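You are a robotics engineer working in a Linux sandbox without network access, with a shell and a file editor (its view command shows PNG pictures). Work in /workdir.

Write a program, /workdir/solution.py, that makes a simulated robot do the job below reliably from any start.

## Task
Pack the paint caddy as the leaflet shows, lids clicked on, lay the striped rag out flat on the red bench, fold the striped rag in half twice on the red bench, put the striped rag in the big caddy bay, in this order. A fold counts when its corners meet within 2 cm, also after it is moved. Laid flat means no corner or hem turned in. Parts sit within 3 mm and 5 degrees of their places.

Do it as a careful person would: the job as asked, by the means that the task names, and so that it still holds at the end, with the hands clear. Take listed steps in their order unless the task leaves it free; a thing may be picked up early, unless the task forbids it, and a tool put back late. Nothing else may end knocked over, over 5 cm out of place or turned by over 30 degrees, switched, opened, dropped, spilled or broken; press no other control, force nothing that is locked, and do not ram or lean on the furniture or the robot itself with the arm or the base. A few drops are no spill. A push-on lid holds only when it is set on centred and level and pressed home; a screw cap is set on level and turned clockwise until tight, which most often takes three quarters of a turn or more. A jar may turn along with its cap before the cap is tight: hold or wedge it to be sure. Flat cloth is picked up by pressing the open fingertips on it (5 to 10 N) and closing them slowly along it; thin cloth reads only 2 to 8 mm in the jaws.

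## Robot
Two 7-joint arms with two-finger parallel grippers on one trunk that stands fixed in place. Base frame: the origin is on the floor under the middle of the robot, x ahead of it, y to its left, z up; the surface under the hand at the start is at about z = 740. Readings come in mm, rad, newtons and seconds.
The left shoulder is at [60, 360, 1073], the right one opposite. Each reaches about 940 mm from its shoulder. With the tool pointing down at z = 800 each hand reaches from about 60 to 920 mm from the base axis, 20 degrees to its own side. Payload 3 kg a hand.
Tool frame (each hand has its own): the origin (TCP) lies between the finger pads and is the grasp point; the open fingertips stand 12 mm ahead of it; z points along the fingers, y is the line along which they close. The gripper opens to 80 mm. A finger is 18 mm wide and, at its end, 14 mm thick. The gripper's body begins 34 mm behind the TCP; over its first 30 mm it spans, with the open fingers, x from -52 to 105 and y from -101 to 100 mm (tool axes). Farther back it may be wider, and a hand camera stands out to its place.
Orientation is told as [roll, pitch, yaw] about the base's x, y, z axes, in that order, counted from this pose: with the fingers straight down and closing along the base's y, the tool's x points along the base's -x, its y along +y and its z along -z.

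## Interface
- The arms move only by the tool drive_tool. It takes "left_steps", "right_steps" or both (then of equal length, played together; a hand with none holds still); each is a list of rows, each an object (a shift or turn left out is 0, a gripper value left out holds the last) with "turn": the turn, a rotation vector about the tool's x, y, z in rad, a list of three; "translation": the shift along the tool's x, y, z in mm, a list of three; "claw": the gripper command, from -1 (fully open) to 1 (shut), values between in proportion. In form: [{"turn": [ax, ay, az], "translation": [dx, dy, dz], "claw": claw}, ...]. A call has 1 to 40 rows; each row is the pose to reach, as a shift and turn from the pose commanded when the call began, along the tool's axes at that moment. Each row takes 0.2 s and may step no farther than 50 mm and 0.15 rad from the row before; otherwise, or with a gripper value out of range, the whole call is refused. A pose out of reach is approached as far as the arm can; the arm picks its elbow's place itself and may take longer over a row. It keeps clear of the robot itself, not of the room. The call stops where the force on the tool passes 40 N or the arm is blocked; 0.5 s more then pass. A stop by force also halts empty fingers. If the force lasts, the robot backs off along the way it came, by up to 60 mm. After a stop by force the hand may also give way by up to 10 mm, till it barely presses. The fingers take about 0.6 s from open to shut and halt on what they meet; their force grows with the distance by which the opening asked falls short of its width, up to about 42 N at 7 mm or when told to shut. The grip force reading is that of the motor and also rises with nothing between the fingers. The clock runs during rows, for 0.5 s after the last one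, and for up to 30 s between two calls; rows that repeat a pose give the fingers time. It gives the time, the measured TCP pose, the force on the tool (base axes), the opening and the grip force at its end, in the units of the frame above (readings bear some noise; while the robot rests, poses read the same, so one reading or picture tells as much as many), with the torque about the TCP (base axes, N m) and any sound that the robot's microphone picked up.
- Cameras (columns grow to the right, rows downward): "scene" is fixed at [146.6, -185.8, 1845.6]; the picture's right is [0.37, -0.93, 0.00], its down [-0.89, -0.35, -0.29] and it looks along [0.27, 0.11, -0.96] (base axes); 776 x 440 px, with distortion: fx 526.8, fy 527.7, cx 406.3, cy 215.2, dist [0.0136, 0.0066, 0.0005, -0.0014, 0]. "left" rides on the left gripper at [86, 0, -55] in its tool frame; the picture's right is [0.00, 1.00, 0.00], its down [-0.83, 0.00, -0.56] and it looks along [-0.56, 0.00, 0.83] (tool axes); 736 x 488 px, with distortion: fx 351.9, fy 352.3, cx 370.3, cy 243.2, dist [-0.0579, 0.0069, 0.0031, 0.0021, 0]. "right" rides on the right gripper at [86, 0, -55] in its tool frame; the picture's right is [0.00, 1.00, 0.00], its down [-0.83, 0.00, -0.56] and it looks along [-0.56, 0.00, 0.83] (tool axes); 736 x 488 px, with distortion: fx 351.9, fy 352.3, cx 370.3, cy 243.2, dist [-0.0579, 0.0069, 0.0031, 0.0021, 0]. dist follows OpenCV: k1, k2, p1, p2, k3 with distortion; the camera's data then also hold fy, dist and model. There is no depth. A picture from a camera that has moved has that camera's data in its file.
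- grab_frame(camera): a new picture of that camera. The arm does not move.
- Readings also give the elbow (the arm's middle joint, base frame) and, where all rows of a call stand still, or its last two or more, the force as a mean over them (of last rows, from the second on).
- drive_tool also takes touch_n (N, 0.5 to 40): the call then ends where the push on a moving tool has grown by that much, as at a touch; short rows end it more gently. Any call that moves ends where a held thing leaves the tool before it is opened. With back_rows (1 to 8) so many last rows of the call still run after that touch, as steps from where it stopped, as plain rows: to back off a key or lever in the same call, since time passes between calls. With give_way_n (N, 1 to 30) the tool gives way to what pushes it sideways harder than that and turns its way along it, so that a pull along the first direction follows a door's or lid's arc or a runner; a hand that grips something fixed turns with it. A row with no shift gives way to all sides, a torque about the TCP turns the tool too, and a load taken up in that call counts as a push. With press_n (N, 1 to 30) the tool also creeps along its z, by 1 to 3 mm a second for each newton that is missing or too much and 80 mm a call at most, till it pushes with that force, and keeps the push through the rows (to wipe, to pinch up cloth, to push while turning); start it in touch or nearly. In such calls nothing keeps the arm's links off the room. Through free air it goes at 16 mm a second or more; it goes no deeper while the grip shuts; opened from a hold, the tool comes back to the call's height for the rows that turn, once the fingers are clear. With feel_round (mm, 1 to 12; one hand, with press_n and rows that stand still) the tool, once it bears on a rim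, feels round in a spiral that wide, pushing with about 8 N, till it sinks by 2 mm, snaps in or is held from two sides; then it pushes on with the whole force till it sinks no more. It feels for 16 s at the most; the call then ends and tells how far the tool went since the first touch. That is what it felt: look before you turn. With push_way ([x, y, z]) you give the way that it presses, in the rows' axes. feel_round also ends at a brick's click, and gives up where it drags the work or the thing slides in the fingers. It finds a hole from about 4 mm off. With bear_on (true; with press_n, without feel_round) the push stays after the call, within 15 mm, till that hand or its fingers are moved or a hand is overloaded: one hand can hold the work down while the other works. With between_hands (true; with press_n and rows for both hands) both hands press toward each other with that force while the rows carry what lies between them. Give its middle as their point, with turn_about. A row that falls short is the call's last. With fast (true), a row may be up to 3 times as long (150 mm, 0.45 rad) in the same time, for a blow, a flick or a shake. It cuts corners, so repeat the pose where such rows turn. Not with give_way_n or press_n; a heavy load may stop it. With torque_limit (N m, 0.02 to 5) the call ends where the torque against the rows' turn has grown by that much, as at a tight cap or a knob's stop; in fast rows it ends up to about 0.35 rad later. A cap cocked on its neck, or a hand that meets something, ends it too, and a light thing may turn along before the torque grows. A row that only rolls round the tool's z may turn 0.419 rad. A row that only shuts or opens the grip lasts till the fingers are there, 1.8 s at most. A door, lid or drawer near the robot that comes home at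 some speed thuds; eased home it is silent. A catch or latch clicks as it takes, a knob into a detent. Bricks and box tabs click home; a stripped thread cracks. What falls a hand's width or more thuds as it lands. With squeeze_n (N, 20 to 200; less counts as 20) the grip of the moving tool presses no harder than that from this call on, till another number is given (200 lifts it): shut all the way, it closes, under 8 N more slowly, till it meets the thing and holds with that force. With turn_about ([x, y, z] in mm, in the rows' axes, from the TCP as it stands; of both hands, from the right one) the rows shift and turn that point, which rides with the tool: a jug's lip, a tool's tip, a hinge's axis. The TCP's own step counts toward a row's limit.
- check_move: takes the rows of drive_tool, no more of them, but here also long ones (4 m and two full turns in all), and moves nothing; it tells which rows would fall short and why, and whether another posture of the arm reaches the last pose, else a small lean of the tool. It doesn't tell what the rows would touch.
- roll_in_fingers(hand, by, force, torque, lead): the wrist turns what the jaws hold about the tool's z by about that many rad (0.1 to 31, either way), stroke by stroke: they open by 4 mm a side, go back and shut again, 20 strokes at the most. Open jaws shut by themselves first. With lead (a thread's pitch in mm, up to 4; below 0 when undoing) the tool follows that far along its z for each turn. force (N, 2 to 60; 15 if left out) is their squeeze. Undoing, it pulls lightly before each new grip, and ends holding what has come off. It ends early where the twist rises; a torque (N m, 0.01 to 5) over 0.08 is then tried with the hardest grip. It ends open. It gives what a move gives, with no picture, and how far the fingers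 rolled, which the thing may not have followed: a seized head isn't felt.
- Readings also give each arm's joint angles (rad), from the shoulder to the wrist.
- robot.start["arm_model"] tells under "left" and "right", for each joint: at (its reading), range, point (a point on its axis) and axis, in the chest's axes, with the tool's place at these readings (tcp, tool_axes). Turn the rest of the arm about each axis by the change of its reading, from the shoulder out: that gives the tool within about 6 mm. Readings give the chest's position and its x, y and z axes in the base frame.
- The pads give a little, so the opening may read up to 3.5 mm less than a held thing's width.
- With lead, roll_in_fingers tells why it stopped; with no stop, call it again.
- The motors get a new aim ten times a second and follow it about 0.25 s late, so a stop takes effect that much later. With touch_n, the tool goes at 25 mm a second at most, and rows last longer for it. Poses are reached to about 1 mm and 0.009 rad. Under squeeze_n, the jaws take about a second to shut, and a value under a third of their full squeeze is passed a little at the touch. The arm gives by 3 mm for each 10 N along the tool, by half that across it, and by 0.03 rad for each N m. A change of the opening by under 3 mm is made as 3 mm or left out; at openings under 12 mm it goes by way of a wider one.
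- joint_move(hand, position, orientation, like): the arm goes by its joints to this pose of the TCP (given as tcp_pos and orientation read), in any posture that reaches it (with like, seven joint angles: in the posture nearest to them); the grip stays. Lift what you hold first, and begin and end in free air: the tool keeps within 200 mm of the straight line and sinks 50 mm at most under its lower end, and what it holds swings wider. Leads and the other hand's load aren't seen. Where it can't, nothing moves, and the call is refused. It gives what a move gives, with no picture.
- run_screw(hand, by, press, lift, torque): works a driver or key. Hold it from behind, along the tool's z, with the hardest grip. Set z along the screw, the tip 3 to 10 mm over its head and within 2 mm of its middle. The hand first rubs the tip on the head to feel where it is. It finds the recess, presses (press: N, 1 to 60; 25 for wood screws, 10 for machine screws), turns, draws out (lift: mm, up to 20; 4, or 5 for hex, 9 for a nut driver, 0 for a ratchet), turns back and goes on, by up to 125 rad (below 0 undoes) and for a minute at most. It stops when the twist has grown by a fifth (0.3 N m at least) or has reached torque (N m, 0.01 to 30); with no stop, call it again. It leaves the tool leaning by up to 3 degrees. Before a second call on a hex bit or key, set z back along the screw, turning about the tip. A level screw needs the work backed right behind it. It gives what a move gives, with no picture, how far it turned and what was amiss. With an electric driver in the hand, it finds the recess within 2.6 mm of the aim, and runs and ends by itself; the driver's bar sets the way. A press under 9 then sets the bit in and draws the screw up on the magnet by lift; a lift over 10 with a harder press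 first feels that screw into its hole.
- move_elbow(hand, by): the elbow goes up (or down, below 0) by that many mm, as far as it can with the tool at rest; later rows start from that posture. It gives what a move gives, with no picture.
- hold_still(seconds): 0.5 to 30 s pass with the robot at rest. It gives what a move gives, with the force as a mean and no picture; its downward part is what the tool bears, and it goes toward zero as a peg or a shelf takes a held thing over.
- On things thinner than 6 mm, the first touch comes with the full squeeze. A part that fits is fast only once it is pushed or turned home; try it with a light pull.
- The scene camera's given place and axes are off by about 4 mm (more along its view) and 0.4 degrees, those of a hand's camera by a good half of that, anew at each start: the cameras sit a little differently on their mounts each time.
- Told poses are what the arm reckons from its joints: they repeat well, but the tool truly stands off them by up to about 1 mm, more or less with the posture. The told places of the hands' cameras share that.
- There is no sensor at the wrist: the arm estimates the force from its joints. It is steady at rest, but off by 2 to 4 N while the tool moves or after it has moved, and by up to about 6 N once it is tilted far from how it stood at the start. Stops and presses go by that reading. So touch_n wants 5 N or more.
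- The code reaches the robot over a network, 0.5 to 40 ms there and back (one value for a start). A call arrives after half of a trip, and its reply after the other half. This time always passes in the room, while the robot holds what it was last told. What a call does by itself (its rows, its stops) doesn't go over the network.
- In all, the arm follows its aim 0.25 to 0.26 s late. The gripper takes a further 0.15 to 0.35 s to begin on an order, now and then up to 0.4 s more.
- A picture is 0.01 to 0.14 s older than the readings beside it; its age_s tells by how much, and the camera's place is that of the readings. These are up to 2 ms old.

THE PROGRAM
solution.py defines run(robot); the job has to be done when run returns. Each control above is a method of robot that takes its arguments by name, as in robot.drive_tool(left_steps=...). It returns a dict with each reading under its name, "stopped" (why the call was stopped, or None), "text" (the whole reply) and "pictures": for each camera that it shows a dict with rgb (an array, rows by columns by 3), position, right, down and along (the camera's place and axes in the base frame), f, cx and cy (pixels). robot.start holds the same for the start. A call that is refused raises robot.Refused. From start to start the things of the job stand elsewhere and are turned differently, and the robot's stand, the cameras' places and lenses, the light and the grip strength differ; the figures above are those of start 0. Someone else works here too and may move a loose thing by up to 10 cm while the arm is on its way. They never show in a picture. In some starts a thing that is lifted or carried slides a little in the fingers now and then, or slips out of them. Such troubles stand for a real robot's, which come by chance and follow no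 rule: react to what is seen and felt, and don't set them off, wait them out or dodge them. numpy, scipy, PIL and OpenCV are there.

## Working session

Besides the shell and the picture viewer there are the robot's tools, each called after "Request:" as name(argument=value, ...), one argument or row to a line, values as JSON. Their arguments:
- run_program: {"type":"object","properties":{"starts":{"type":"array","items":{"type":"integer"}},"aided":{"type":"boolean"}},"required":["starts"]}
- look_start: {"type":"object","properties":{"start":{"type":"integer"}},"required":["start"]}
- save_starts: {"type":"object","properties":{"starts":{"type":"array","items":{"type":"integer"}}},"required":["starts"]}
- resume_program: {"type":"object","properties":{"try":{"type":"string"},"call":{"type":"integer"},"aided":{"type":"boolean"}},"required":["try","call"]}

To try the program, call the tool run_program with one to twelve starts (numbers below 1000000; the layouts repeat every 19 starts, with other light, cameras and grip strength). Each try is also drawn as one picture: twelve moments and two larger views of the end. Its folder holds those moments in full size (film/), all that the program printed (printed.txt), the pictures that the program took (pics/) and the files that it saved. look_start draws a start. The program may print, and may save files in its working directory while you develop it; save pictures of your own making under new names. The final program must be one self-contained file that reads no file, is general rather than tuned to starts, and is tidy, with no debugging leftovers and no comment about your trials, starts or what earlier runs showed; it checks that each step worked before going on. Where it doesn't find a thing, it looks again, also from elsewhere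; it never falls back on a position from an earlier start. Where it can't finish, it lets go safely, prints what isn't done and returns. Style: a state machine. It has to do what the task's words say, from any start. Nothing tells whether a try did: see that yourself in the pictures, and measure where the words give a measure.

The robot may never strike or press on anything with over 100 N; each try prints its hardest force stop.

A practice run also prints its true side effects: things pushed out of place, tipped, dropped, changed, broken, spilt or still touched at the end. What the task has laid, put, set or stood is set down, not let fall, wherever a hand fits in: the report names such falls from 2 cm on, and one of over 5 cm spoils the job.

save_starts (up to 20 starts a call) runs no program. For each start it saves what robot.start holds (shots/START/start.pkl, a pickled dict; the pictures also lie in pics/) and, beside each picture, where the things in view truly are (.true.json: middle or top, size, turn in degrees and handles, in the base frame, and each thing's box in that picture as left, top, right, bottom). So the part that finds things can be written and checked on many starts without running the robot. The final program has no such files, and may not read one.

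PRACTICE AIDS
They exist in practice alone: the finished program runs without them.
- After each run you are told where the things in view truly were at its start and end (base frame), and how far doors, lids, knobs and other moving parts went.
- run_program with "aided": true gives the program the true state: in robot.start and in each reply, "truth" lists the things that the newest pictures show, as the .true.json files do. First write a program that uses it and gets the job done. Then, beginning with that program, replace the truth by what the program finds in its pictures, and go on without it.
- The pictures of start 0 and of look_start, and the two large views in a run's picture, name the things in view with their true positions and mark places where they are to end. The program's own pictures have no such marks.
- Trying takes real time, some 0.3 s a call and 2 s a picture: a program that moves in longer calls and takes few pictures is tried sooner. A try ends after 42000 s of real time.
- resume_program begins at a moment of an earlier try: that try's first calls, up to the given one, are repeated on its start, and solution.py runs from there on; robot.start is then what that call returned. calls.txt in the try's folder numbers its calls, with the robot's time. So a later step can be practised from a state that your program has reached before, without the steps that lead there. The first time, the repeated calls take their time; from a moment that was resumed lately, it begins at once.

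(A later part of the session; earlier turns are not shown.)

```bash
cd /workdir/dev; cat t_dry.py | head -80; cat lib.py | head -30
```

```text
from lib import *
import traceback
def layout(s):
    T={}
    for f in glob.glob(f'/workdir/shots/{s}/pics/*.true.json'):
        j=json.load(open(f)); j=j if isinstance(j,list) else j.get('things',j)
        T.update({t['name']:t for t in j})
    return T
LF=[(262,235),(232,177),(234,220),(233,207),(188,229),(259,282),(191,151),(245,240),(241,248),(166,132),(193,166),(244,255),(240,297),(216,140),(228,175),(223,160),(223,215),(205,259),(246,254)]
class Bot:
    class Refused(Exception): pass
    def __init__(s):
        s.p={h:PARKING[h] for h in HANDS}; s.w={h:80 for h in HANDS}; s.start=s.read(); s.t=0; s.worst={}; s.state=''
    def read(s,stopped=None):
        r={'stopped':stopped,'text':''}
        for h,(p,a) in s.p.items():
            r[h+'_tcp_pos']=p; r[h+'_orientation']=Rotation.from_matrix(a@FINGERS_DOWN).as_euler('xyz'); r[h+'_gripper_width']=max(s.w[h],3.5); r[h+'_joint angles']=[0,0,0,0,0,1,0]
        return r
    def drive_tool(s,**kw):
        for h in HANDS:
            p,a=s.p[h]
            for st in kw.get(h+'_steps',[]):
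                q,b=p+a@st['translation'],a@turned(st['turn'])
                assert norm(q-s.p[h][0])<=50 and norm(turn_between(b,s.p[h][1]))<=.15
                s.p[h]=q,b
                if 'claw' in st: s.w[h]=(1-st['claw'])*40
                for k,v in (('far',stretch(h,q,b)-700),('near',235-stretch(h,q,b)),('twist',100*(abs(angles(h,q,b)[1])-2.7)),('hit',-clearance(q,b,s.w[h],s.obs))):
                    if v>0: s.worst[s.state,h,k]=max(s.worst.get((s.state,h,k),0),round(v))
        s.t+=.5+.2*len(kw.get('left_steps') or kw['right_steps'])
        return s.read('the force on the tool' if kw.get('touch_n')==5 else None)
def poly(site,pts,stripe=0.0):
    g=Grid(site.bench,640,2.0); m=cv2.fillPoly(np.zeros(g.xy.shape[:2],np.uint8),[((np.array(pts)-g.origin)/2)[:,::-1].round().astype(np.int32)],1)>0
    return Outline(g,m,(g.xy@heading(stripe+math.pi/2))%48<8,m|~m)
def dry(s,verbose=False):
    T=layout(s); b=Bot(); site=Workplace(b); f=Folder(site)
    xy=lambda t:np.array(t.get('centre',t.get('top')))[:2]
    cad=xy(next(t for n,t in T.items() if n=='paint caddy')); site.caddy=at(cad,0); site.bench=at(cad+(155,275),0)
    site.leaflet=at(cad+LF[s%19]-(0,210),0)
    site.packed=set(PARTS); site.mounts={h:np.zeros(6) for h in HANDS}; b.obs=site.obstacles()
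    rag=T['striped rag']; c=np.array(rag['own_corners'])[:,:2]; f.spot=np.array(rag['centre'][:2])
    site.look=lambda h:None; site.find_caddy_from_above=lambda:site.look_at("right", at(placed(site.caddy, BAY_MIDDLE + (50, 0)), CADDY_FLOOR), 330, attitude(site.caddy[2], 0.5))
    cur=[poly(site,[c[2],c[2]-(280,0),c[2]-(300,60),c[2]-(280,120),c[2]-(40,140),c[2]-(0,90)])]; lanes=[]
    def see(hand,spot,distance):
        site.look_at(hand,at(spot+(0.2*distance,0),740),distance,attitude(0,.5))
        f.outline=cur[0]; return cur[0]
    f.see=see; dr=f.drape; chir=(-1)**(s//19+s)*CH
    def drape(frame,ways,path,size,*a,**k):
        l=dr(frame,ways,path,size,*a,**k); lanes.append(((l-site.caddy)*(1,1,57.3)).round().astype(int).tolist())
        way=-np.sign(within(l,f.spot)[0]); lanes[-1].append(int(way))
        if path is TRAIL_PATH: cur[0]=poly(site,placed(l,[(0,0),(-240,90),(-480,0),(-240,-90)]),l[2]+chir*.6); lanes.pop()
        elif path is SPAN_PATH: cur[0]=poly(site,placed(l,[(0,255),(-way*230,105),(-way*170,0),(-way*230,-105),(0,-255)]),l[2]+math.pi/2+(way*.57 if LONG else -way*.57)); lanes.pop()
        else: d,e=size[0]-28,214; cur[0]=poly(site,placed(l,[(way*18,e),(-way*d,e),(-way*d,-e),(way*18,-e)]),l[2]+math.pi/2)
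        return l
    f.drape=drape
    def fa(frame,l,reach):
        d,e=((218,146),(148,109))[f.folds]; cur[0]=poly(site,placed(l,[(0,e),(d,e),(d,-e),(0,-e)])); return l
    f.find_again=fa; f.left_behind=lambda s:False; ne=f.is_neat; f.is_neat=lambda:ne() and f.spreads>=int(os.environ.get('SP',1)); f.fold_once=f.fold_twice=f.fold_over; tu=f.turn_rag
    def turn():
        r=tu(); cur[0]=poly(site,placed(at(f.spot,f.yaw),QUADRANTS*(74,109))); return r
    f.turn_rag=turn; sh=f.stroke_hem
    def stroke(l,g,i,onward):
        sh(l,g,i,onward); d,e=((218,146),(148,109))[f.folds-1]; cur[0]=poly(site,placed(subframe(l,-onward,0),[(0,e),(d,e),(d,-e),(0,-e)])); lanes[-1].append(round(onward))
    f.stroke_hem=stroke
    pp=f.pinch_pose
    def pinch_pose(hand,spot,yaw,*a):
        r=pp(hand,spot,yaw,*a)
        if not r: print('  nopinch',b.state,hand,spot.round(),[(l,round(stretch(hand,at(spot,PINCH_Z),attitude(yaw,-l))),round(clearance(at(spot,PINCH_Z),attitude(yaw,-l),46,b.obs))) for l in (a[0] if a else (0,.15,-.15,.3,-.3))])
        return r
    f.pinch_pose=pinch_pose
    st=State.READ_RAG; n=0
    try:
        while st is not State.CHECK_BAY and n<22:
            if verbose: print(st.name,None if f.corners is None else f.corners.round().tolist())
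            b.state=st.name; n+=1; st=getattr(f,st.name.lower())()
    except Setback as e: print('  SETBACK',b.state,e)
    print(LONG,s,site.bench[:2],n,round(b.t),str(lanes).replace(' ',''),' '.join(f'{k[0][:7]}/{k[1][0]}/{k[2]}={v}' for k,v in b.worst.items()))
import lib; lib.print=lambda *a:None; lib.match_pattern=lambda v,p,z,m,*a:(m,1)
for LONG,CH in eval(os.environ.get("K","((1,1),(1,-1),(0,1))")):
    for s in map(int,sys.argv[1:] or range(19)): dry(s,'V' in os.environ)
import sys,time,collections,functools; sys.path.insert(0,'/workdir/dev')
from rl import *; from mont import mont
for _f in sorted(glob.glob('/workdir/parts/*.py')): exec(compile(open(_f).read(),_f,'exec'))
np.set_printoptions(precision=2,suppress=True,linewidth=200)
PAL=np.array([(0,0,0),(90,90,150),(0,0,255),(120,170,200),(255,255,255),(0,128,255),(0,255,255),(255,80,0),(0,200,0),(90,90,90)],np.uint8)
@functools.cache
def gains_of(d,c):
    f=sorted(p for p in glob.glob(f'{d}/*_{c}.png') if not os.path.basename(p).startswith('000'))[0]
    return white_balance(cv2.imread(f)[:,:,::-1])
def V(l,m=np.zeros(6)):
    c=l['kw']['camera']; pic=getpic(l)
    v=View(pic,l[c+'_gripper_width'],m[c] if isinstance(m,dict) else m,gains_of(os.path.dirname(l['png']),c)); v.rgb=pic['rgb']; return v
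def both(v): return [v.rgb[::-1,::-1,::-1],PAL[v.classes][::-1,::-1]]
class Fake: pass
def fake_site(l):
    r=Fake(); r.start=l; return Workplace(r)
```

Request:
run_program(
  starts=[171,172,173,174,176,178,180,182,183,185,187,189],
  aided=true,
)

```text
start 171: the program ran to its end; ended at 1698 s after 1092 calls; force stops 0; side effects: none; picture: runs/059_start171/film.png
truly, at the start (base frame, mm): green sample pot middle [530.0, 365.0, 771.0], turned 177.0 degrees; blue sample pot middle [410.0, 213.0, 771.0], turned 136.0 degrees; yellow sample pot middle [537.0, 228.0, 771.0], turned -88.0 degrees; orange sample pot middle [442.0, 364.0, 771.0], turned -26.0 degrees; sash brush middle [500.0, -127.0, 748.0], turned 77.0 degrees; green pot lid middle [286.0, 138.0, 747.0], turned -69.0 degrees; blue pot lid middle [383.0, -31.0, 747.0], turned -178.0 degrees; yellow pot lid middle [326.0, 266.0, 747.0], turned -95.0 degrees; orange pot lid middle [244.0, -14.0, 747.0], turned 51.0 degrees; striped rag middle [531.0, 46.0, 756.0], its own corners [[411.0, 56.0, 741.0], [492.0, 109.0, 742.0], [686.0, 87.0, 741.0], [578.0, -31.0, 777.0]], 23% lying open; red bench top [570.0, -75.0, 740.0], turned -90.0 degrees; big caddy bay top [415.0, -281.0, 746.0], turned -90.0 degrees; paint caddy middle [415.0, -350.0, 758.0], turned -90.0 degrees; leaflet middle [774.0, -325.0, 873.0], turned -88.0 degrees
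truly, at the end (base frame, mm): green sample pot middle [312.0, -423.0, 777.0], turned 41.0 degrees; blue sample pot middle [380.0, -422.0, 777.0], turned 137.0 degrees; yellow sample pot middle [448.0, -422.0, 777.0], turned -88.0 degrees; orange sample pot middle [516.0, -422.0, 777.0], turned -28.0 degrees; sash brush middle [416.0, -486.0, 768.0], turned -90.0 degrees; green pot lid middle [312.0, -423.0, 806.0], turned -70.0 degrees; blue pot lid middle [380.0, -422.0, 806.0], turned 127.0 degrees; yellow pot lid middle [448.0, -422.0, 806.0], turned -95.0 degrees; orange pot lid middle [516.0, -422.0, 806.0], turned 51.0 degrees; striped rag middle [412.0, -283.0, 753.0], its own corners [[526.0, -226.0, 767.0], [529.0, -219.0, 749.0], [507.0, -214.0, 747.0], [503.0, -234.0, 764.0]], 25% lying open; red bench top [570.0, -75.0, 740.0], turned -90.0 degrees; big caddy bay top [416.0, -279.0, 746.0], turned -90.0 degrees; paint caddy middle [415.0, -348.0, 758.0], turned -90.0 degrees; leaflet middle [774.0, -325.0, 873.0], turned -88.0 degrees

start 172: the program ran to its end; ended at 1921 s after 1207 calls; force stops 1, the hardest at 47 N; side effects: none; picture: runs/059_start172/film.png
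truly, at the start (base frame, mm): green sample pot middle [632.0, 400.0, 771.0], turned -92.0 degrees; blue sample pot middle [524.0, 255.0, 771.0], turned -157.0 degrees; yellow sample pot middle [427.0, 444.0, 771.0], turned 98.0 degrees; orange sample pot middle [537.0, 433.0, 771.0], turned 160.0 degrees; sash brush middle [528.0, -28.0, 748.0], turned -82.0 degrees; green pot lid middle [312.0, 297.0, 747.0], turned -93.0 degrees; blue pot lid middle [353.0, 16.0, 747.0], turned 166.0 degrees; yellow pot lid middle [422.0, 313.0, 747.0], turned 36.0 degrees; orange pot lid middle [395.0, 158.0, 747.0], turned 141.0 degrees; striped rag middle [640.0, 79.0, 759.0], its own corners [[523.0, 75.0, 741.0], [598.0, 146.0, 741.0], [760.0, 135.0, 741.0], [674.0, -33.0, 741.0]], 25% lying open; red bench top [620.0, -25.0, 740.0], turned -90.0 degrees; big caddy bay top [465.0, -231.0, 746.0], turned -90.0 degrees; leaflet middle [794.0, -333.0, 873.0], turned -100.0 degrees; paint caddy middle [465.0, -300.0, 758.0], turned -90.0 degrees
truly, at the end (base frame, mm): blue sample pot middle [431.0, -376.0, 777.0], turned -153.0 degrees; yellow sample pot middle [499.0, -377.0, 777.0], turned 100.0 degrees; orange sample pot middle [567.0, -375.0, 777.0], turned 161.0 degrees; sash brush middle [466.0, -441.0, 768.0], turned -89.0 degrees; green pot lid middle [363.0, -379.0, 806.0], turned -92.0 degrees; blue pot lid middle [431.0, -376.0, 806.0], turned 168.0 degrees; yellow pot lid middle [499.0, -377.0, 806.0], turned 36.0 degrees; orange pot lid middle [567.0, -375.0, 806.0], turned 142.0 degrees; striped rag middle [484.0, 373.0, 754.0], its own corners [[457.0, 532.0, 748.0], [424.0, 382.0, 744.0], [479.0, 411.0, 741.0], [457.0, 524.0, 769.0]], 26% lying open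; red bench top [620.0, -25.0, 740.0], turned -90.0 degrees; big caddy bay top [463.0, -233.0, 746.0], turned -89.0 degrees

start 173: the program ran to its end; ended at 1838 s after 1099 calls; force stops 2, the hardest at 42 N; side effects: none; picture: runs/059_start173/film.png
truly, at the start (base frame, mm): green sample pot middle [553.0, 485.0, 771.0], turned -116.0 degrees; blue sample pot middle [442.0, 314.0, 771.0], turned 169.0 degrees; yellow sample pot middle [570.0, 288.0, 771.0], turned -168.0 degrees; orange sample pot middle [464.0, 459.0, 771.0], turned -19.0 degrees; sash brush middle [495.0, 10.0, 748.0], turned -112.0 degrees; green pot lid middle [351.0, 315.0, 747.0], turned 71.0 degrees; blue pot lid middle [330.0, 97.0, 747.0], turned 6.0 degrees; yellow pot lid middle [344.0, 529.0, 747.0], turned 48.0 degrees; orange pot lid middle [370.0, 209.0, 747.0], turned -10.0 degrees; striped rag middle [627.0, 158.0, 759.0], its own corners [[521.0, 162.0, 741.0], [625.0, 207.0, 741.0], [793.0, 192.0, 741.0], [614.0, 206.0, 794.0]], 23% lying open; red bench top [620.0, 25.0, 740.0], turned -90.0 degrees; big caddy bay top [465.0, -181.0, 746.0], turned -90.0 degrees; leaflet middle [796.0, -240.0, 873.0], turned -98.0 degrees; paint caddy middle [465.0, -250.0, 758.0], turned -90.0 degrees
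truly, at the end (base frame, mm): green sample pot middle [362.0, -326.0, 777.0], turned -118.0 degrees; blue sample pot middle [431.0, -324.0, 777.0], turned 169.0 degrees; yellow sample pot middle [500.0, -325.0, 777.0], turned -169.0 degrees; orange sample pot middle [567.0, -325.0, 777.0], turned -18.0 degrees; sash brush middle [466.0, -389.0, 768.0], turned -91.0 degrees; green pot lid middle [362.0, -326.0, 806.0], turned 70.0 degrees; blue pot lid middle [431.0, -324.0, 806.0], turned 6.0 degrees; yellow pot lid middle [500.0, -325.0, 806.0], turned 56.0 degrees; orange pot lid middle [567.0, -325.0, 806.0], turned -10.0 degrees; striped rag middle [535.0, 326.0, 742.0], its own corners [[376.0, 120.0, 754.0], [659.0, 103.0, 748.0], [694.0, 532.0, 749.0], [424.0, 527.0, 741.0]], 98% lying open; red bench top [620.0, 25.0, 740.0], turned -90.0 degrees; big caddy bay top [465.0, -181.0, 746.0], turned -90.0 degrees; paint caddy middle [465.0, -250.0, 758.0], turned -90.0 degrees; leaflet middle [796.0, -240.0, 873.0], turned -98.0 degrees

start 174: the program ran to its end; ended at 1941 s after 1196 calls; force stops 1, the hardest at 56 N; side effects: none; picture: runs/059_start174/film.png
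truly, at the start (base frame, mm): green sample pot middle [781.0, 149.0, 771.0], turned 31.0 degrees; blue sample pot middle [662.0, 273.0, 771.0], turned 81.0 degrees; yellow sample pot middle [461.0, 351.0, 771.0], turned 9.0 degrees; orange sample pot middle [683.0, 396.0, 771.0], turned 23.0 degrees; sash brush middle [480.0, -120.0, 748.0], turned -95.0 degrees; green pot lid middle [471.0, 227.0, 747.0], turned -72.0 degrees; blue pot lid middle [413.0, 7.0, 747.0], turned 142.0 degrees; yellow pot lid middle [370.0, 367.0, 747.0], turned -109.0 degrees; orange pot lid middle [376.0, 132.0, 747.0], turned -89.0 degrees; striped rag middle [654.0, 35.0, 754.0], its own corners [[534.0, 38.0, 741.0], [630.0, 97.0, 741.0], [784.0, 93.0, 741.0], [808.0, -45.0, 745.0]], 28% lying open; red bench top [670.0, -75.0, 740.0], turned -90.0 degrees; big caddy bay top [515.0, -281.0, 746.0], turned -90.0 degrees; paint caddy middle [515.0, -350.0, 758.0], turned -90.0 degrees; leaflet middle [845.0, -354.0, 873.0], turned -98.0 degrees
truly, at the end (base frame, mm): green sample pot middle [412.0, -423.0, 777.0], turned 33.0 degrees; orange sample pot middle [618.0, -424.0, 777.0], turned 23.0 degrees; sash brush middle [515.0, -488.0, 768.0], turned -90.0 degrees; green pot lid middle [412.0, -423.0, 806.0], turned -72.0 degrees; blue pot lid middle [481.0, -423.0, 806.0], turned 142.0 degrees; yellow pot lid middle [550.0, -423.0, 806.0], turned -114.0 degrees; orange pot lid middle [618.0, -424.0, 806.0], turned -89.0 degrees; striped rag middle [595.0, 237.0, 742.0], its own corners [[442.0, 34.0, 757.0], [674.0, 47.0, 749.0], [761.0, 439.0, 745.0], [492.0, 465.0, 754.0]], 95% lying open; red bench top [670.0, -75.0, 740.0], turned -90.0 degrees; big caddy bay top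 [515.0, -280.0, 746.0], turned -90.0 degrees; paint caddy middle [515.0, -349.0, 758.0], turned -90.0 degrees; leaflet middle [845.0, -354.0, 873.0], turned -98.0 degrees

start 176: the program ran to its end; ended at 2058 s after 1306 calls; force stops 0; side effects: none; picture: runs/059_start176/film.png
truly, at the start (base frame, mm): green sample pot middle [407.0, 326.0, 771.0], turned -139.0 degrees; blue sample pot middle [515.0, 496.0, 771.0], turned -39.0 degrees; yellow sample pot middle [701.0, 390.0, 771.0], turned -10.0 degrees; orange sample pot middle [664.0, 276.0, 771.0], turned -111.0 degrees; sash brush middle [525.0, -55.0, 748.0], turned 75.0 degrees; green pot lid middle [538.0, 240.0, 747.0], turned -62.0 degrees; blue pot lid middle [489.0, 83.0, 747.0], turned 46.0 degrees; yellow pot lid middle [531.0, 371.0, 747.0], turned -18.0 degrees; orange pot lid middle [428.0, 213.0, 747.0], turned -63.0 degrees; striped rag middle [681.0, 96.0, 756.0], its own corners [[561.0, 106.0, 741.0], [643.0, 159.0, 742.0], [836.0, 137.0, 741.0], [728.0, 19.0, 777.0]], 23% lying open; red bench top [720.0, -25.0, 740.0], turned -90.0 degrees; big caddy bay top [565.0, -231.0, 746.0], turned -90.0 degrees; leaflet middle [921.0, -229.0, 873.0], turned -97.0 degrees; paint caddy middle [565.0, -300.0, 758.0], turned -90.0 degrees
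truly, at the end (base frame, mm): green sample pot middle [463.0, -373.0, 777.0], turned -141.0 degrees; blue sample pot middle [531.0, -372.0, 777.0], turned -37.0 degrees; yellow sample pot middle [600.0, -374.0, 777.0], turned -11.0 degrees; orange sample pot middle [667.0, -373.0, 777.0], turned -111.0 degrees; sash brush middle [565.0, -437.0, 768.0], turned -90.0 degrees; green pot lid middle [463.0, -373.0, 806.0], turned -51.0 degrees; blue pot lid middle [531.0, -372.0, 806.0], turned 51.0 degrees; yellow pot lid middle [600.0, -374.0, 806.0], turned -18.0 degrees; orange pot lid middle [667.0, -373.0, 806.0], turned -63.0 degrees; striped rag middle [580.0, 162.0, 742.0], its own corners [[450.0, 384.0, 752.0], [738.0, 370.0, 746.0], [715.0, -56.0, 745.0], [443.0, -28.0, 758.0]], 97% lying open; red bench top [720.0, -25.0, 740.0], turned -90.0 degrees; big caddy bay top [565.0, -229.0, 746.0], turned -90.0 degrees; paint caddy middle [565.0, -298.0, 758.0], turned -90.0 degrees

start 178: the program ran to its end; ended at 1720 s after 1115 calls; force stops 2, the hardest at 40 N; side effects: none; picture: runs/059_start178/film.png
truly, at the start (base frame, mm): green sample pot middle [509.0, 517.0, 771.0], turned 143.0 degrees; blue sample pot middle [616.0, 440.0, 771.0], turned 124.0 degrees; yellow sample pot middle [719.0, 365.0, 771.0], turned -21.0 degrees; orange sample pot middle [662.0, 254.0, 771.0], turned -140.0 degrees; sash brush middle [563.0, 48.0, 748.0], turned -96.0 degrees; green pot lid middle [397.0, 218.0, 747.0], turned 58.0 degrees; blue pot lid middle [437.0, 344.0, 747.0], turned 112.0 degrees; yellow pot lid middle [532.0, 331.0, 747.0], turned 39.0 degrees; orange pot lid middle [502.0, 223.0, 747.0], turned -139.0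 degrees; striped rag middle [689.0, 161.0, 758.0], its own corners [[598.0, 166.0, 741.0], [647.0, 205.0, 741.0], [834.0, 206.0, 741.0], [650.0, 69.0, 741.0]], 26% lying open; red bench top [720.0, 25.0, 740.0], turned -90.0 degrees; big caddy bay top [565.0, -181.0, 746.0], turned -90.0 degrees; paint caddy middle [565.0, -250.0, 758.0], turned -90.0 degrees
truly, at the end (base frame, mm): green sample pot middle [463.0, -326.0, 777.0], turned 144.0 degrees; blue sample pot middle [532.0, -324.0, 777.0], turned 124.0 degrees; yellow sample pot middle [600.0, -325.0, 777.0], turned -21.0 degrees; sash brush middle [566.0, -389.0, 768.0], turned -89.0 degrees; green pot lid middle [463.0, -326.0, 806.0], turned 56.0 degrees; blue pot lid middle [532.0, -324.0, 806.0], turned 111.0 degrees; yellow pot lid middle [600.0, -325.0, 806.0], turned 39.0 degrees; striped rag middle [567.0, -179.0, 750.0], its own corners [[672.0, -100.0, 751.0], [666.0, -111.0, 749.0], [666.0, -108.0, 747.0], [669.0, -120.0, 763.0]], 25% lying open; red bench top [720.0, 25.0, 740.0], turned -90.0 degrees; big caddy bay top [564.0, -181.0, 746.0], turned -90.0 degrees; paint caddy middle [564.0, -250.0, 758.0], turned -90.0 degrees; leaflet middle [907.0, -220.0, 873.0], turned -102.0 degrees

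start 180: the program ran to its end; ended at 1870 s after 1162 calls; force stops 0; side effects: none; picture: runs/059_start180/film.png
truly, at the start (base frame, mm): green sample pot middle [479.0, 191.0, 771.0], turned -9.0 degrees; blue sample pot middle [604.0, 316.0, 771.0], turned -62.0 degrees; yellow sample pot middle [380.0, 408.0, 771.0], turned -61.0 degrees; orange sample pot middle [456.0, 80.0, 771.0], turned 76.0 degrees; sash brush middle [486.0, -114.0, 748.0], turned -90.0 degrees; green pot lid middle [582.0, 219.0, 747.0], turned -164.0 degrees; blue pot lid middle [461.0, -21.0, 747.0], turned -41.0 degrees; yellow pot lid middle [524.0, 444.0, 747.0], turned -158.0 degrees; orange pot lid middle [459.0, 313.0, 747.0], turned 36.0 degrees; striped rag middle [631.0, 46.0, 756.0], its own corners [[511.0, 56.0, 741.0], [592.0, 109.0, 742.0], [786.0, 87.0, 741.0], [678.0, -31.0, 777.0]], 23% lying open; red bench top [670.0, -75.0, 740.0], turned -90.0 degrees; big caddy bay top [515.0, -281.0, 746.0], turned -90.0 degrees; leaflet middle [778.0, -428.0, 873.0], turned -90.0 degrees; paint caddy middle [515.0, -350.0, 758.0], turned -90.0 degrees
truly, at the end (base frame, mm): green sample pot middle [414.0, -423.0, 777.0], turned -9.0 degrees; blue sample pot middle [480.0, -423.0, 777.0], turned -61.0 degrees; yellow sample pot middle [550.0, -424.0, 777.0], turned -60.0 degrees; orange sample pot middle [619.0, -423.0, 777.0], turned 76.0 degrees; sash brush middle [514.0, -487.0, 768.0], turned -90.0 degrees; green pot lid middle [414.0, -423.0, 806.0], turned 173.0 degrees; blue pot lid middle [480.0, -423.0, 806.0], turned -41.0 degrees; yellow pot lid middle [550.0, -424.0, 806.0], turned -171.0 degrees; orange pot lid middle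 [619.0, -423.0, 806.0], turned 24.0 degrees; striped rag middle [553.0, 180.0, 742.0], its own corners [[412.0, -23.0, 757.0], [673.0, -43.0, 743.0], [714.0, 379.0, 750.0], [448.0, 386.0, 753.0]], 95% lying open; red bench top [670.0, -75.0, 740.0], turned -90.0 degrees; big caddy bay top [515.0, -280.0, 746.0], turned -90.0 degrees; paint caddy middle [515.0, -349.0, 758.0], turned -90.0 degrees; leaflet middle [778.0, -428.0, 873.0], turned -90.0 degrees

start 182: the program ran to its end; ended at 2004 s after 1223 calls; force stops 4, the hardest at 56 N; side effects: none; picture: runs/059_start182/film.png
truly, at the start (base frame, mm): green sample pot middle [474.0, 281.0, 771.0], turned 70.0 degrees; blue sample pot middle [694.0, 164.0, 771.0], turned 98.0 degrees; yellow sample pot middle [354.0, 273.0, 771.0], turned 61.0 degrees; orange sample pot middle [591.0, 254.0, 771.0], turned -138.0 degrees; sash brush middle [383.0, -32.0, 748.0], turned 179.0 degrees; green pot lid middle [384.0, 176.0, 747.0], turned 130.0 degrees; blue pot lid middle [295.0, 27.0, 747.0], turned 126.0 degrees; yellow pot lid middle [480.0, 425.0, 747.0], turned 64.0 degrees; orange pot lid middle [539.0, -80.0, 747.0], turned -43.0 degrees; striped rag middle [581.0, 46.0, 756.0], its own corners [[461.0, 56.0, 741.0], [543.0, 109.0, 742.0], [736.0, 87.0, 741.0], [628.0, -31.0, 777.0]], 23% lying open; red bench top [620.0, -75.0, 740.0], turned -90.0 degrees; big caddy bay top [465.0, -281.0, 746.0], turned -90.0 degrees; paint caddy middle [465.0, -350.0, 758.0], turned -90.0 degrees; leaflet middle [806.0, -305.0, 873.0], turned -104.0 degrees
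truly, at the end (base frame, mm): green sample pot middle [363.0, -426.0, 777.0], turned 70.0 degrees; blue sample pot middle [431.0, -425.0, 777.0], turned 99.0 degrees; yellow sample pot middle [500.0, -426.0, 777.0], turned 55.0 degrees; orange sample pot middle [567.0, -425.0, 777.0], turned -137.0 degrees; sash brush middle [464.0, -490.0, 768.0], turned -90.0 degrees; green pot lid middle [363.0, -426.0, 806.0], turned 129.0 degrees; blue pot lid middle [431.0, -425.0, 806.0], turned 126.0 degrees; yellow pot lid middle [500.0, -426.0, 806.0], turned 61.0 degrees; orange pot lid middle [567.0, -425.0, 806.0], turned -100.0 degrees; striped rag middle [467.0, -282.0, 751.0], its own corners [[572.0, -213.0, 758.0], [572.0, -215.0, 748.0], [571.0, -215.0, 749.0], [569.0, -210.0, 760.0]], 25% lying open; red bench top [620.0, -75.0, 740.0], turned -90.0 degrees; big caddy bay top [465.0, -282.0, 746.0], turned -90.0 degrees; paint caddy middle [465.0, -351.0, 758.0], turned -90.0 degrees; leaflet middle [806.0, -305.0, 873.0], turned -104.0 degrees

start 183: the program ran to its end; ended at 1590 s after 1013 calls; force stops 1, the hardest at 44 N; side effects: none; picture: runs/059_start183/film.png
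truly, at the start (base frame, mm): green sample pot middle [500.0, 158.0, 771.0], turned -104.0 degrees; blue sample pot middle [618.0, 233.0, 771.0], turned 66.0 degrees; yellow sample pot middle [598.0, 116.0, 771.0], turned -61.0 degrees; orange sample pot middle [497.0, 266.0, 771.0], turned -168.0 degrees; sash brush middle [562.0, -145.0, 748.0], turned -86.0 degrees; green pot lid middle [463.0, 66.0, 747.0], turned -178.0 degrees; blue pot lid middle [382.0, -3.0, 747.0], turned -178.0 degrees; yellow pot lid middle [382.0, 168.0, 747.0], turned -109.0 degrees; orange pot lid middle [391.0, 294.0, 747.0], turned -88.0 degrees; striped rag middle [616.0, -42.0, 755.0], its own corners [[494.0, -19.0, 741.0], [579.0, 28.0, 741.0], [743.0, 23.0, 741.0], [742.0, -171.0, 741.0]], 29% lying open; red bench top [670.0, -125.0, 740.0], turned -90.0 degrees; big caddy bay top [515.0, -331.0, 746.0], turned -90.0 degrees; paint caddy middle [515.0, -400.0, 758.0], turned -90.0 degrees; leaflet middle [852.0, -313.0, 873.0], turned -94.0 degrees
truly, at the end (base frame, mm): green sample pot middle [413.0, -472.0, 777.0], turned -92.0 degrees; blue sample pot middle [482.0, -472.0, 777.0], turned 66.0 degrees; yellow sample pot middle [550.0, -473.0, 777.0], turned -73.0 degrees; orange sample pot middle [618.0, -474.0, 777.0], turned -169.0 degrees; sash brush middle [514.0, -536.0, 768.0], turned -89.0 degrees; green pot lid middle [413.0, -472.0, 806.0], turned -156.0 degrees; blue pot lid middle [482.0, -472.0, 806.0], turned -178.0 degrees; yellow pot lid middle [550.0, -473.0, 806.0], turned -109.0 degrees; orange pot lid middle [618.0, -474.0, 806.0], turned -88.0 degrees; striped rag middle [521.0, -326.0, 751.0], its own corners [[629.0, -266.0, 747.0], [627.0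, -273.0, 764.0], [623.0, -249.0, 757.0], [632.0, -268.0, 751.0]], 26% lying open; red bench top [670.0, -125.0, 740.0], turned -90.0 degrees; paint caddy middle [516.0, -398.0, 758.0], turned -90.0 degrees; leaflet middle [852.0, -313.0, 873.0], turned -94.0 degrees

start 185: the program ran to its end; ended at 1976 s after 1279 calls; force stops 0; side effects: none; picture: runs/059_start185/film.png
truly, at the start (base frame, mm): green sample pot middle [766.0, 357.0, 771.0], turned 48.0 degrees; blue sample pot middle [401.0, 142.0, 771.0], turned 3.0 degrees; yellow sample pot middle [485.0, 227.0, 771.0], turned -152.0 degrees; orange sample pot middle [407.0, 424.0, 771.0], turned -97.0 degrees; sash brush middle [474.0, -41.0, 748.0], turned -179.0 degrees; green pot lid middle [392.0, 244.0, 747.0], turned -120.0 degrees; blue pot lid middle [655.0, 274.0, 747.0], turned 152.0 degrees; yellow pot lid middle [625.0, 414.0, 747.0], turned 149.0 degrees; orange pot lid middle [403.0, -79.0, 747.0], turned -96.0 degrees; striped rag middle [631.0, 46.0, 756.0], its own corners [[511.0, 56.0, 741.0], [593.0, 109.0, 742.0], [786.0, 87.0, 741.0], [678.0, -31.0, 777.0]], 23% lying open; red bench top [670.0, -75.0, 740.0], turned -90.0 degrees; big caddy bay top [515.0, -281.0, 746.0], turned -90.0 degrees; paint caddy middle [515.0, -350.0, 758.0], turned -90.0 degrees; leaflet middle [840.0, -385.0, 873.0], turned -98.0 degrees
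truly, at the end (base frame, mm): green sample pot middle [414.0, -427.0, 777.0], turned 49.0 degrees; blue sample pot middle [480.0, -425.0, 777.0], turned 3.0 degrees; yellow sample pot middle [550.0, -426.0, 777.0], turned -151.0 degrees; orange sample pot middle [616.0, -425.0, 777.0], turned -98.0 degrees; sash brush middle [515.0, -490.0, 768.0], turned -89.0 degrees; green pot lid middle [414.0, -427.0, 806.0], turned -119.0 degrees; blue pot lid middle [480.0, -425.0, 806.0], turned 163.0 degrees; yellow pot lid middle [550.0, -426.0, 806.0], turned 161.0 degrees; orange pot lid middle [616.0, -425.0, 806.0], turned -96.0 degrees; striped rag middle [620.0, 178.0, 742.0], its own corners [[523.0, 402.0, 741.0], [786.0, 374.0, 748.0], [738.0, -53.0, 747.0], [494.0, -5.0, 741.0]], 91% lying open; red bench top [670.0, -75.0, 740.0], turned -90.0 degrees; big caddy bay top [514.0, -282.0, 746.0], turned -90.0 degrees; paint caddy middle [514.0, -351.0, 758.0], turned -90.0 degrees; leaflet middle [840.0, -385.0, 873.0], turned -98.0 degrees

start 187: the program ran to its end; ended at 2189 s after 1385 calls; force stops 2, the hardest at 40 N; side effects: pc rag is still touched; picture: runs/059_start187/film.png
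truly, at the start (base frame, mm): green sample pot middle [728.0, 128.0, 771.0], turned 36.0 degrees; blue sample pot middle [487.0, 106.0, 771.0], turned -89.0 degrees; yellow sample pot middle [515.0, 263.0, 771.0], turned -94.0 degrees; orange sample pot middle [611.0, 190.0, 771.0], turned 124.0 degrees; sash brush middle [615.0, -186.0, 748.0], turned -84.0 degrees; green pot lid middle [428.0, 211.0, 747.0], turned -63.0 degrees; blue pot lid middle [530.0, -101.0, 747.0], turned 18.0 degrees; yellow pot lid middle [624.0, 292.0, 747.0], turned 100.0 degrees; orange pot lid middle [432.0, -90.0, 747.0], turned 167.0 degrees; striped rag middle [699.0, 20.0, 758.0], its own corners [[577.0, 33.0, 741.0], [664.0, 85.0, 741.0], [828.0, 89.0, 741.0], [697.0, 5.0, 786.0]], 22% lying open; red bench top [720.0, -125.0, 740.0], turned -90.0 degrees; big caddy bay top [565.0, -331.0, 746.0], turned -90.0 degrees; paint caddy middle [565.0, -400.0, 758.0], turned -90.0 degrees; leaflet middle [884.0, -395.0, 873.0], turned -100.0 degrees
truly, at the end (base frame, mm): green sample pot middle [462.0, -474.0, 777.0], turned 34.0 degrees; blue sample pot middle [530.0, -474.0, 777.0], turned -89.0 degrees; yellow sample pot middle [600.0, -474.0, 777.0], turned -95.0 degrees; orange sample pot middle [668.0, -476.0, 777.0], turned 124.0 degrees; sash brush middle [565.0, -539.0, 768.0], turned -89.0 degrees; green pot lid middle [462.0, -474.0, 806.0], turned -64.0 degrees; blue pot lid middle [530.0, -474.0, 806.0], turned 18.0 degrees; yellow pot lid middle [600.0, -474.0, 806.0], turned 101.0 degrees; orange pot lid middle [668.0, -476.0, 806.0], turned 167.0 degrees; striped rag middle [660.0, 316.0, 744.0], its own corners [[579.0, 481.0, 741.0], [795.0, 471.0, 763.0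], [707.0, 84.0, 745.0], [468.0, 159.0, 745.0]], 76% lying open; red bench top [720.0, -125.0, 740.0], turned -90.0 degrees; big caddy bay top [565.0, -331.0, 746.0], turned -90.0 degrees; carpenters pencil middle [1187.0, 506.0, 761.0], turned 120.0 degrees

start 189: the program ran to its end; ended at 1881 s after 1142 calls; force stops 0; side effects: none; picture: runs/059_start189/film.png
truly, at the start (base frame, mm): green sample pot middle [717.0, 268.0, 771.0], turned -178.0 degrees; blue sample pot middle [455.0, 239.0, 771.0], turned -104.0 degrees; yellow sample pot middle [545.0, 361.0, 771.0], turned 13.0 degrees; orange sample pot middle [616.0, 250.0, 771.0], turned 42.0 degrees; sash brush middle [475.0, -72.0, 748.0], turned 98.0 degrees; green pot lid middle [362.0, 312.0, 747.0], turned -120.0 degrees; blue pot lid middle [414.0, 14.0, 747.0], turned -178.0 degrees; yellow pot lid middle [354.0, 456.0, 747.0], turned 116.0 degrees; orange pot lid middle [359.0, 151.0, 747.0], turned 138.0 degrees; striped rag middle [632.0, 85.0, 763.0], its own corners [[515.0, 104.0, 741.0], [597.0, 143.0, 741.0], [760.0, 134.0, 741.0], [642.0, 3.0, 741.0]], 21% lying open; red bench top [620.0, -25.0, 740.0], turned -90.0 degrees; big caddy bay top [465.0, -231.0, 746.0], turned -90.0 degrees; leaflet middle [808.0, -256.0, 873.0], turned -97.0 degrees; paint caddy middle [465.0, -300.0, 758.0], turned -90.0 degrees
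truly, at the end (base frame, mm): green sample pot middle [363.0, -374.0, 777.0], turned -177.0 degrees; blue sample pot middle [430.0, -373.0, 777.0], turned -104.0 degrees; yellow sample pot middle [500.0, -374.0, 777.0], turned 12.0 degrees; orange sample pot middle [567.0, -374.0, 777.0], turned 42.0 degrees; sash brush middle [466.0, -438.0, 768.0], turned -90.0 degrees; green pot lid middle [363.0, -374.0, 806.0], turned -121.0 degrees; blue pot lid middle [430.0, -373.0, 806.0], turned -179.0 degrees; yellow pot lid middle [500.0, -374.0, 806.0], turned 127.0 degrees; orange pot lid middle [567.0, -374.0, 806.0], turned 138.0 degrees; striped rag middle [445.0, 345.0, 749.0], its own corners [[416.0, 173.0, 742.0], [440.0, 348.0, 741.0], [467.0, 408.0, 742.0], [441.0, 206.0, 757.0]], 32% lying open; red bench top [620.0, -25.0, 740.0], turned -90.0 degrees; big caddy bay top [465.0, -230.0, 746.0], turned -90.0 degrees
```

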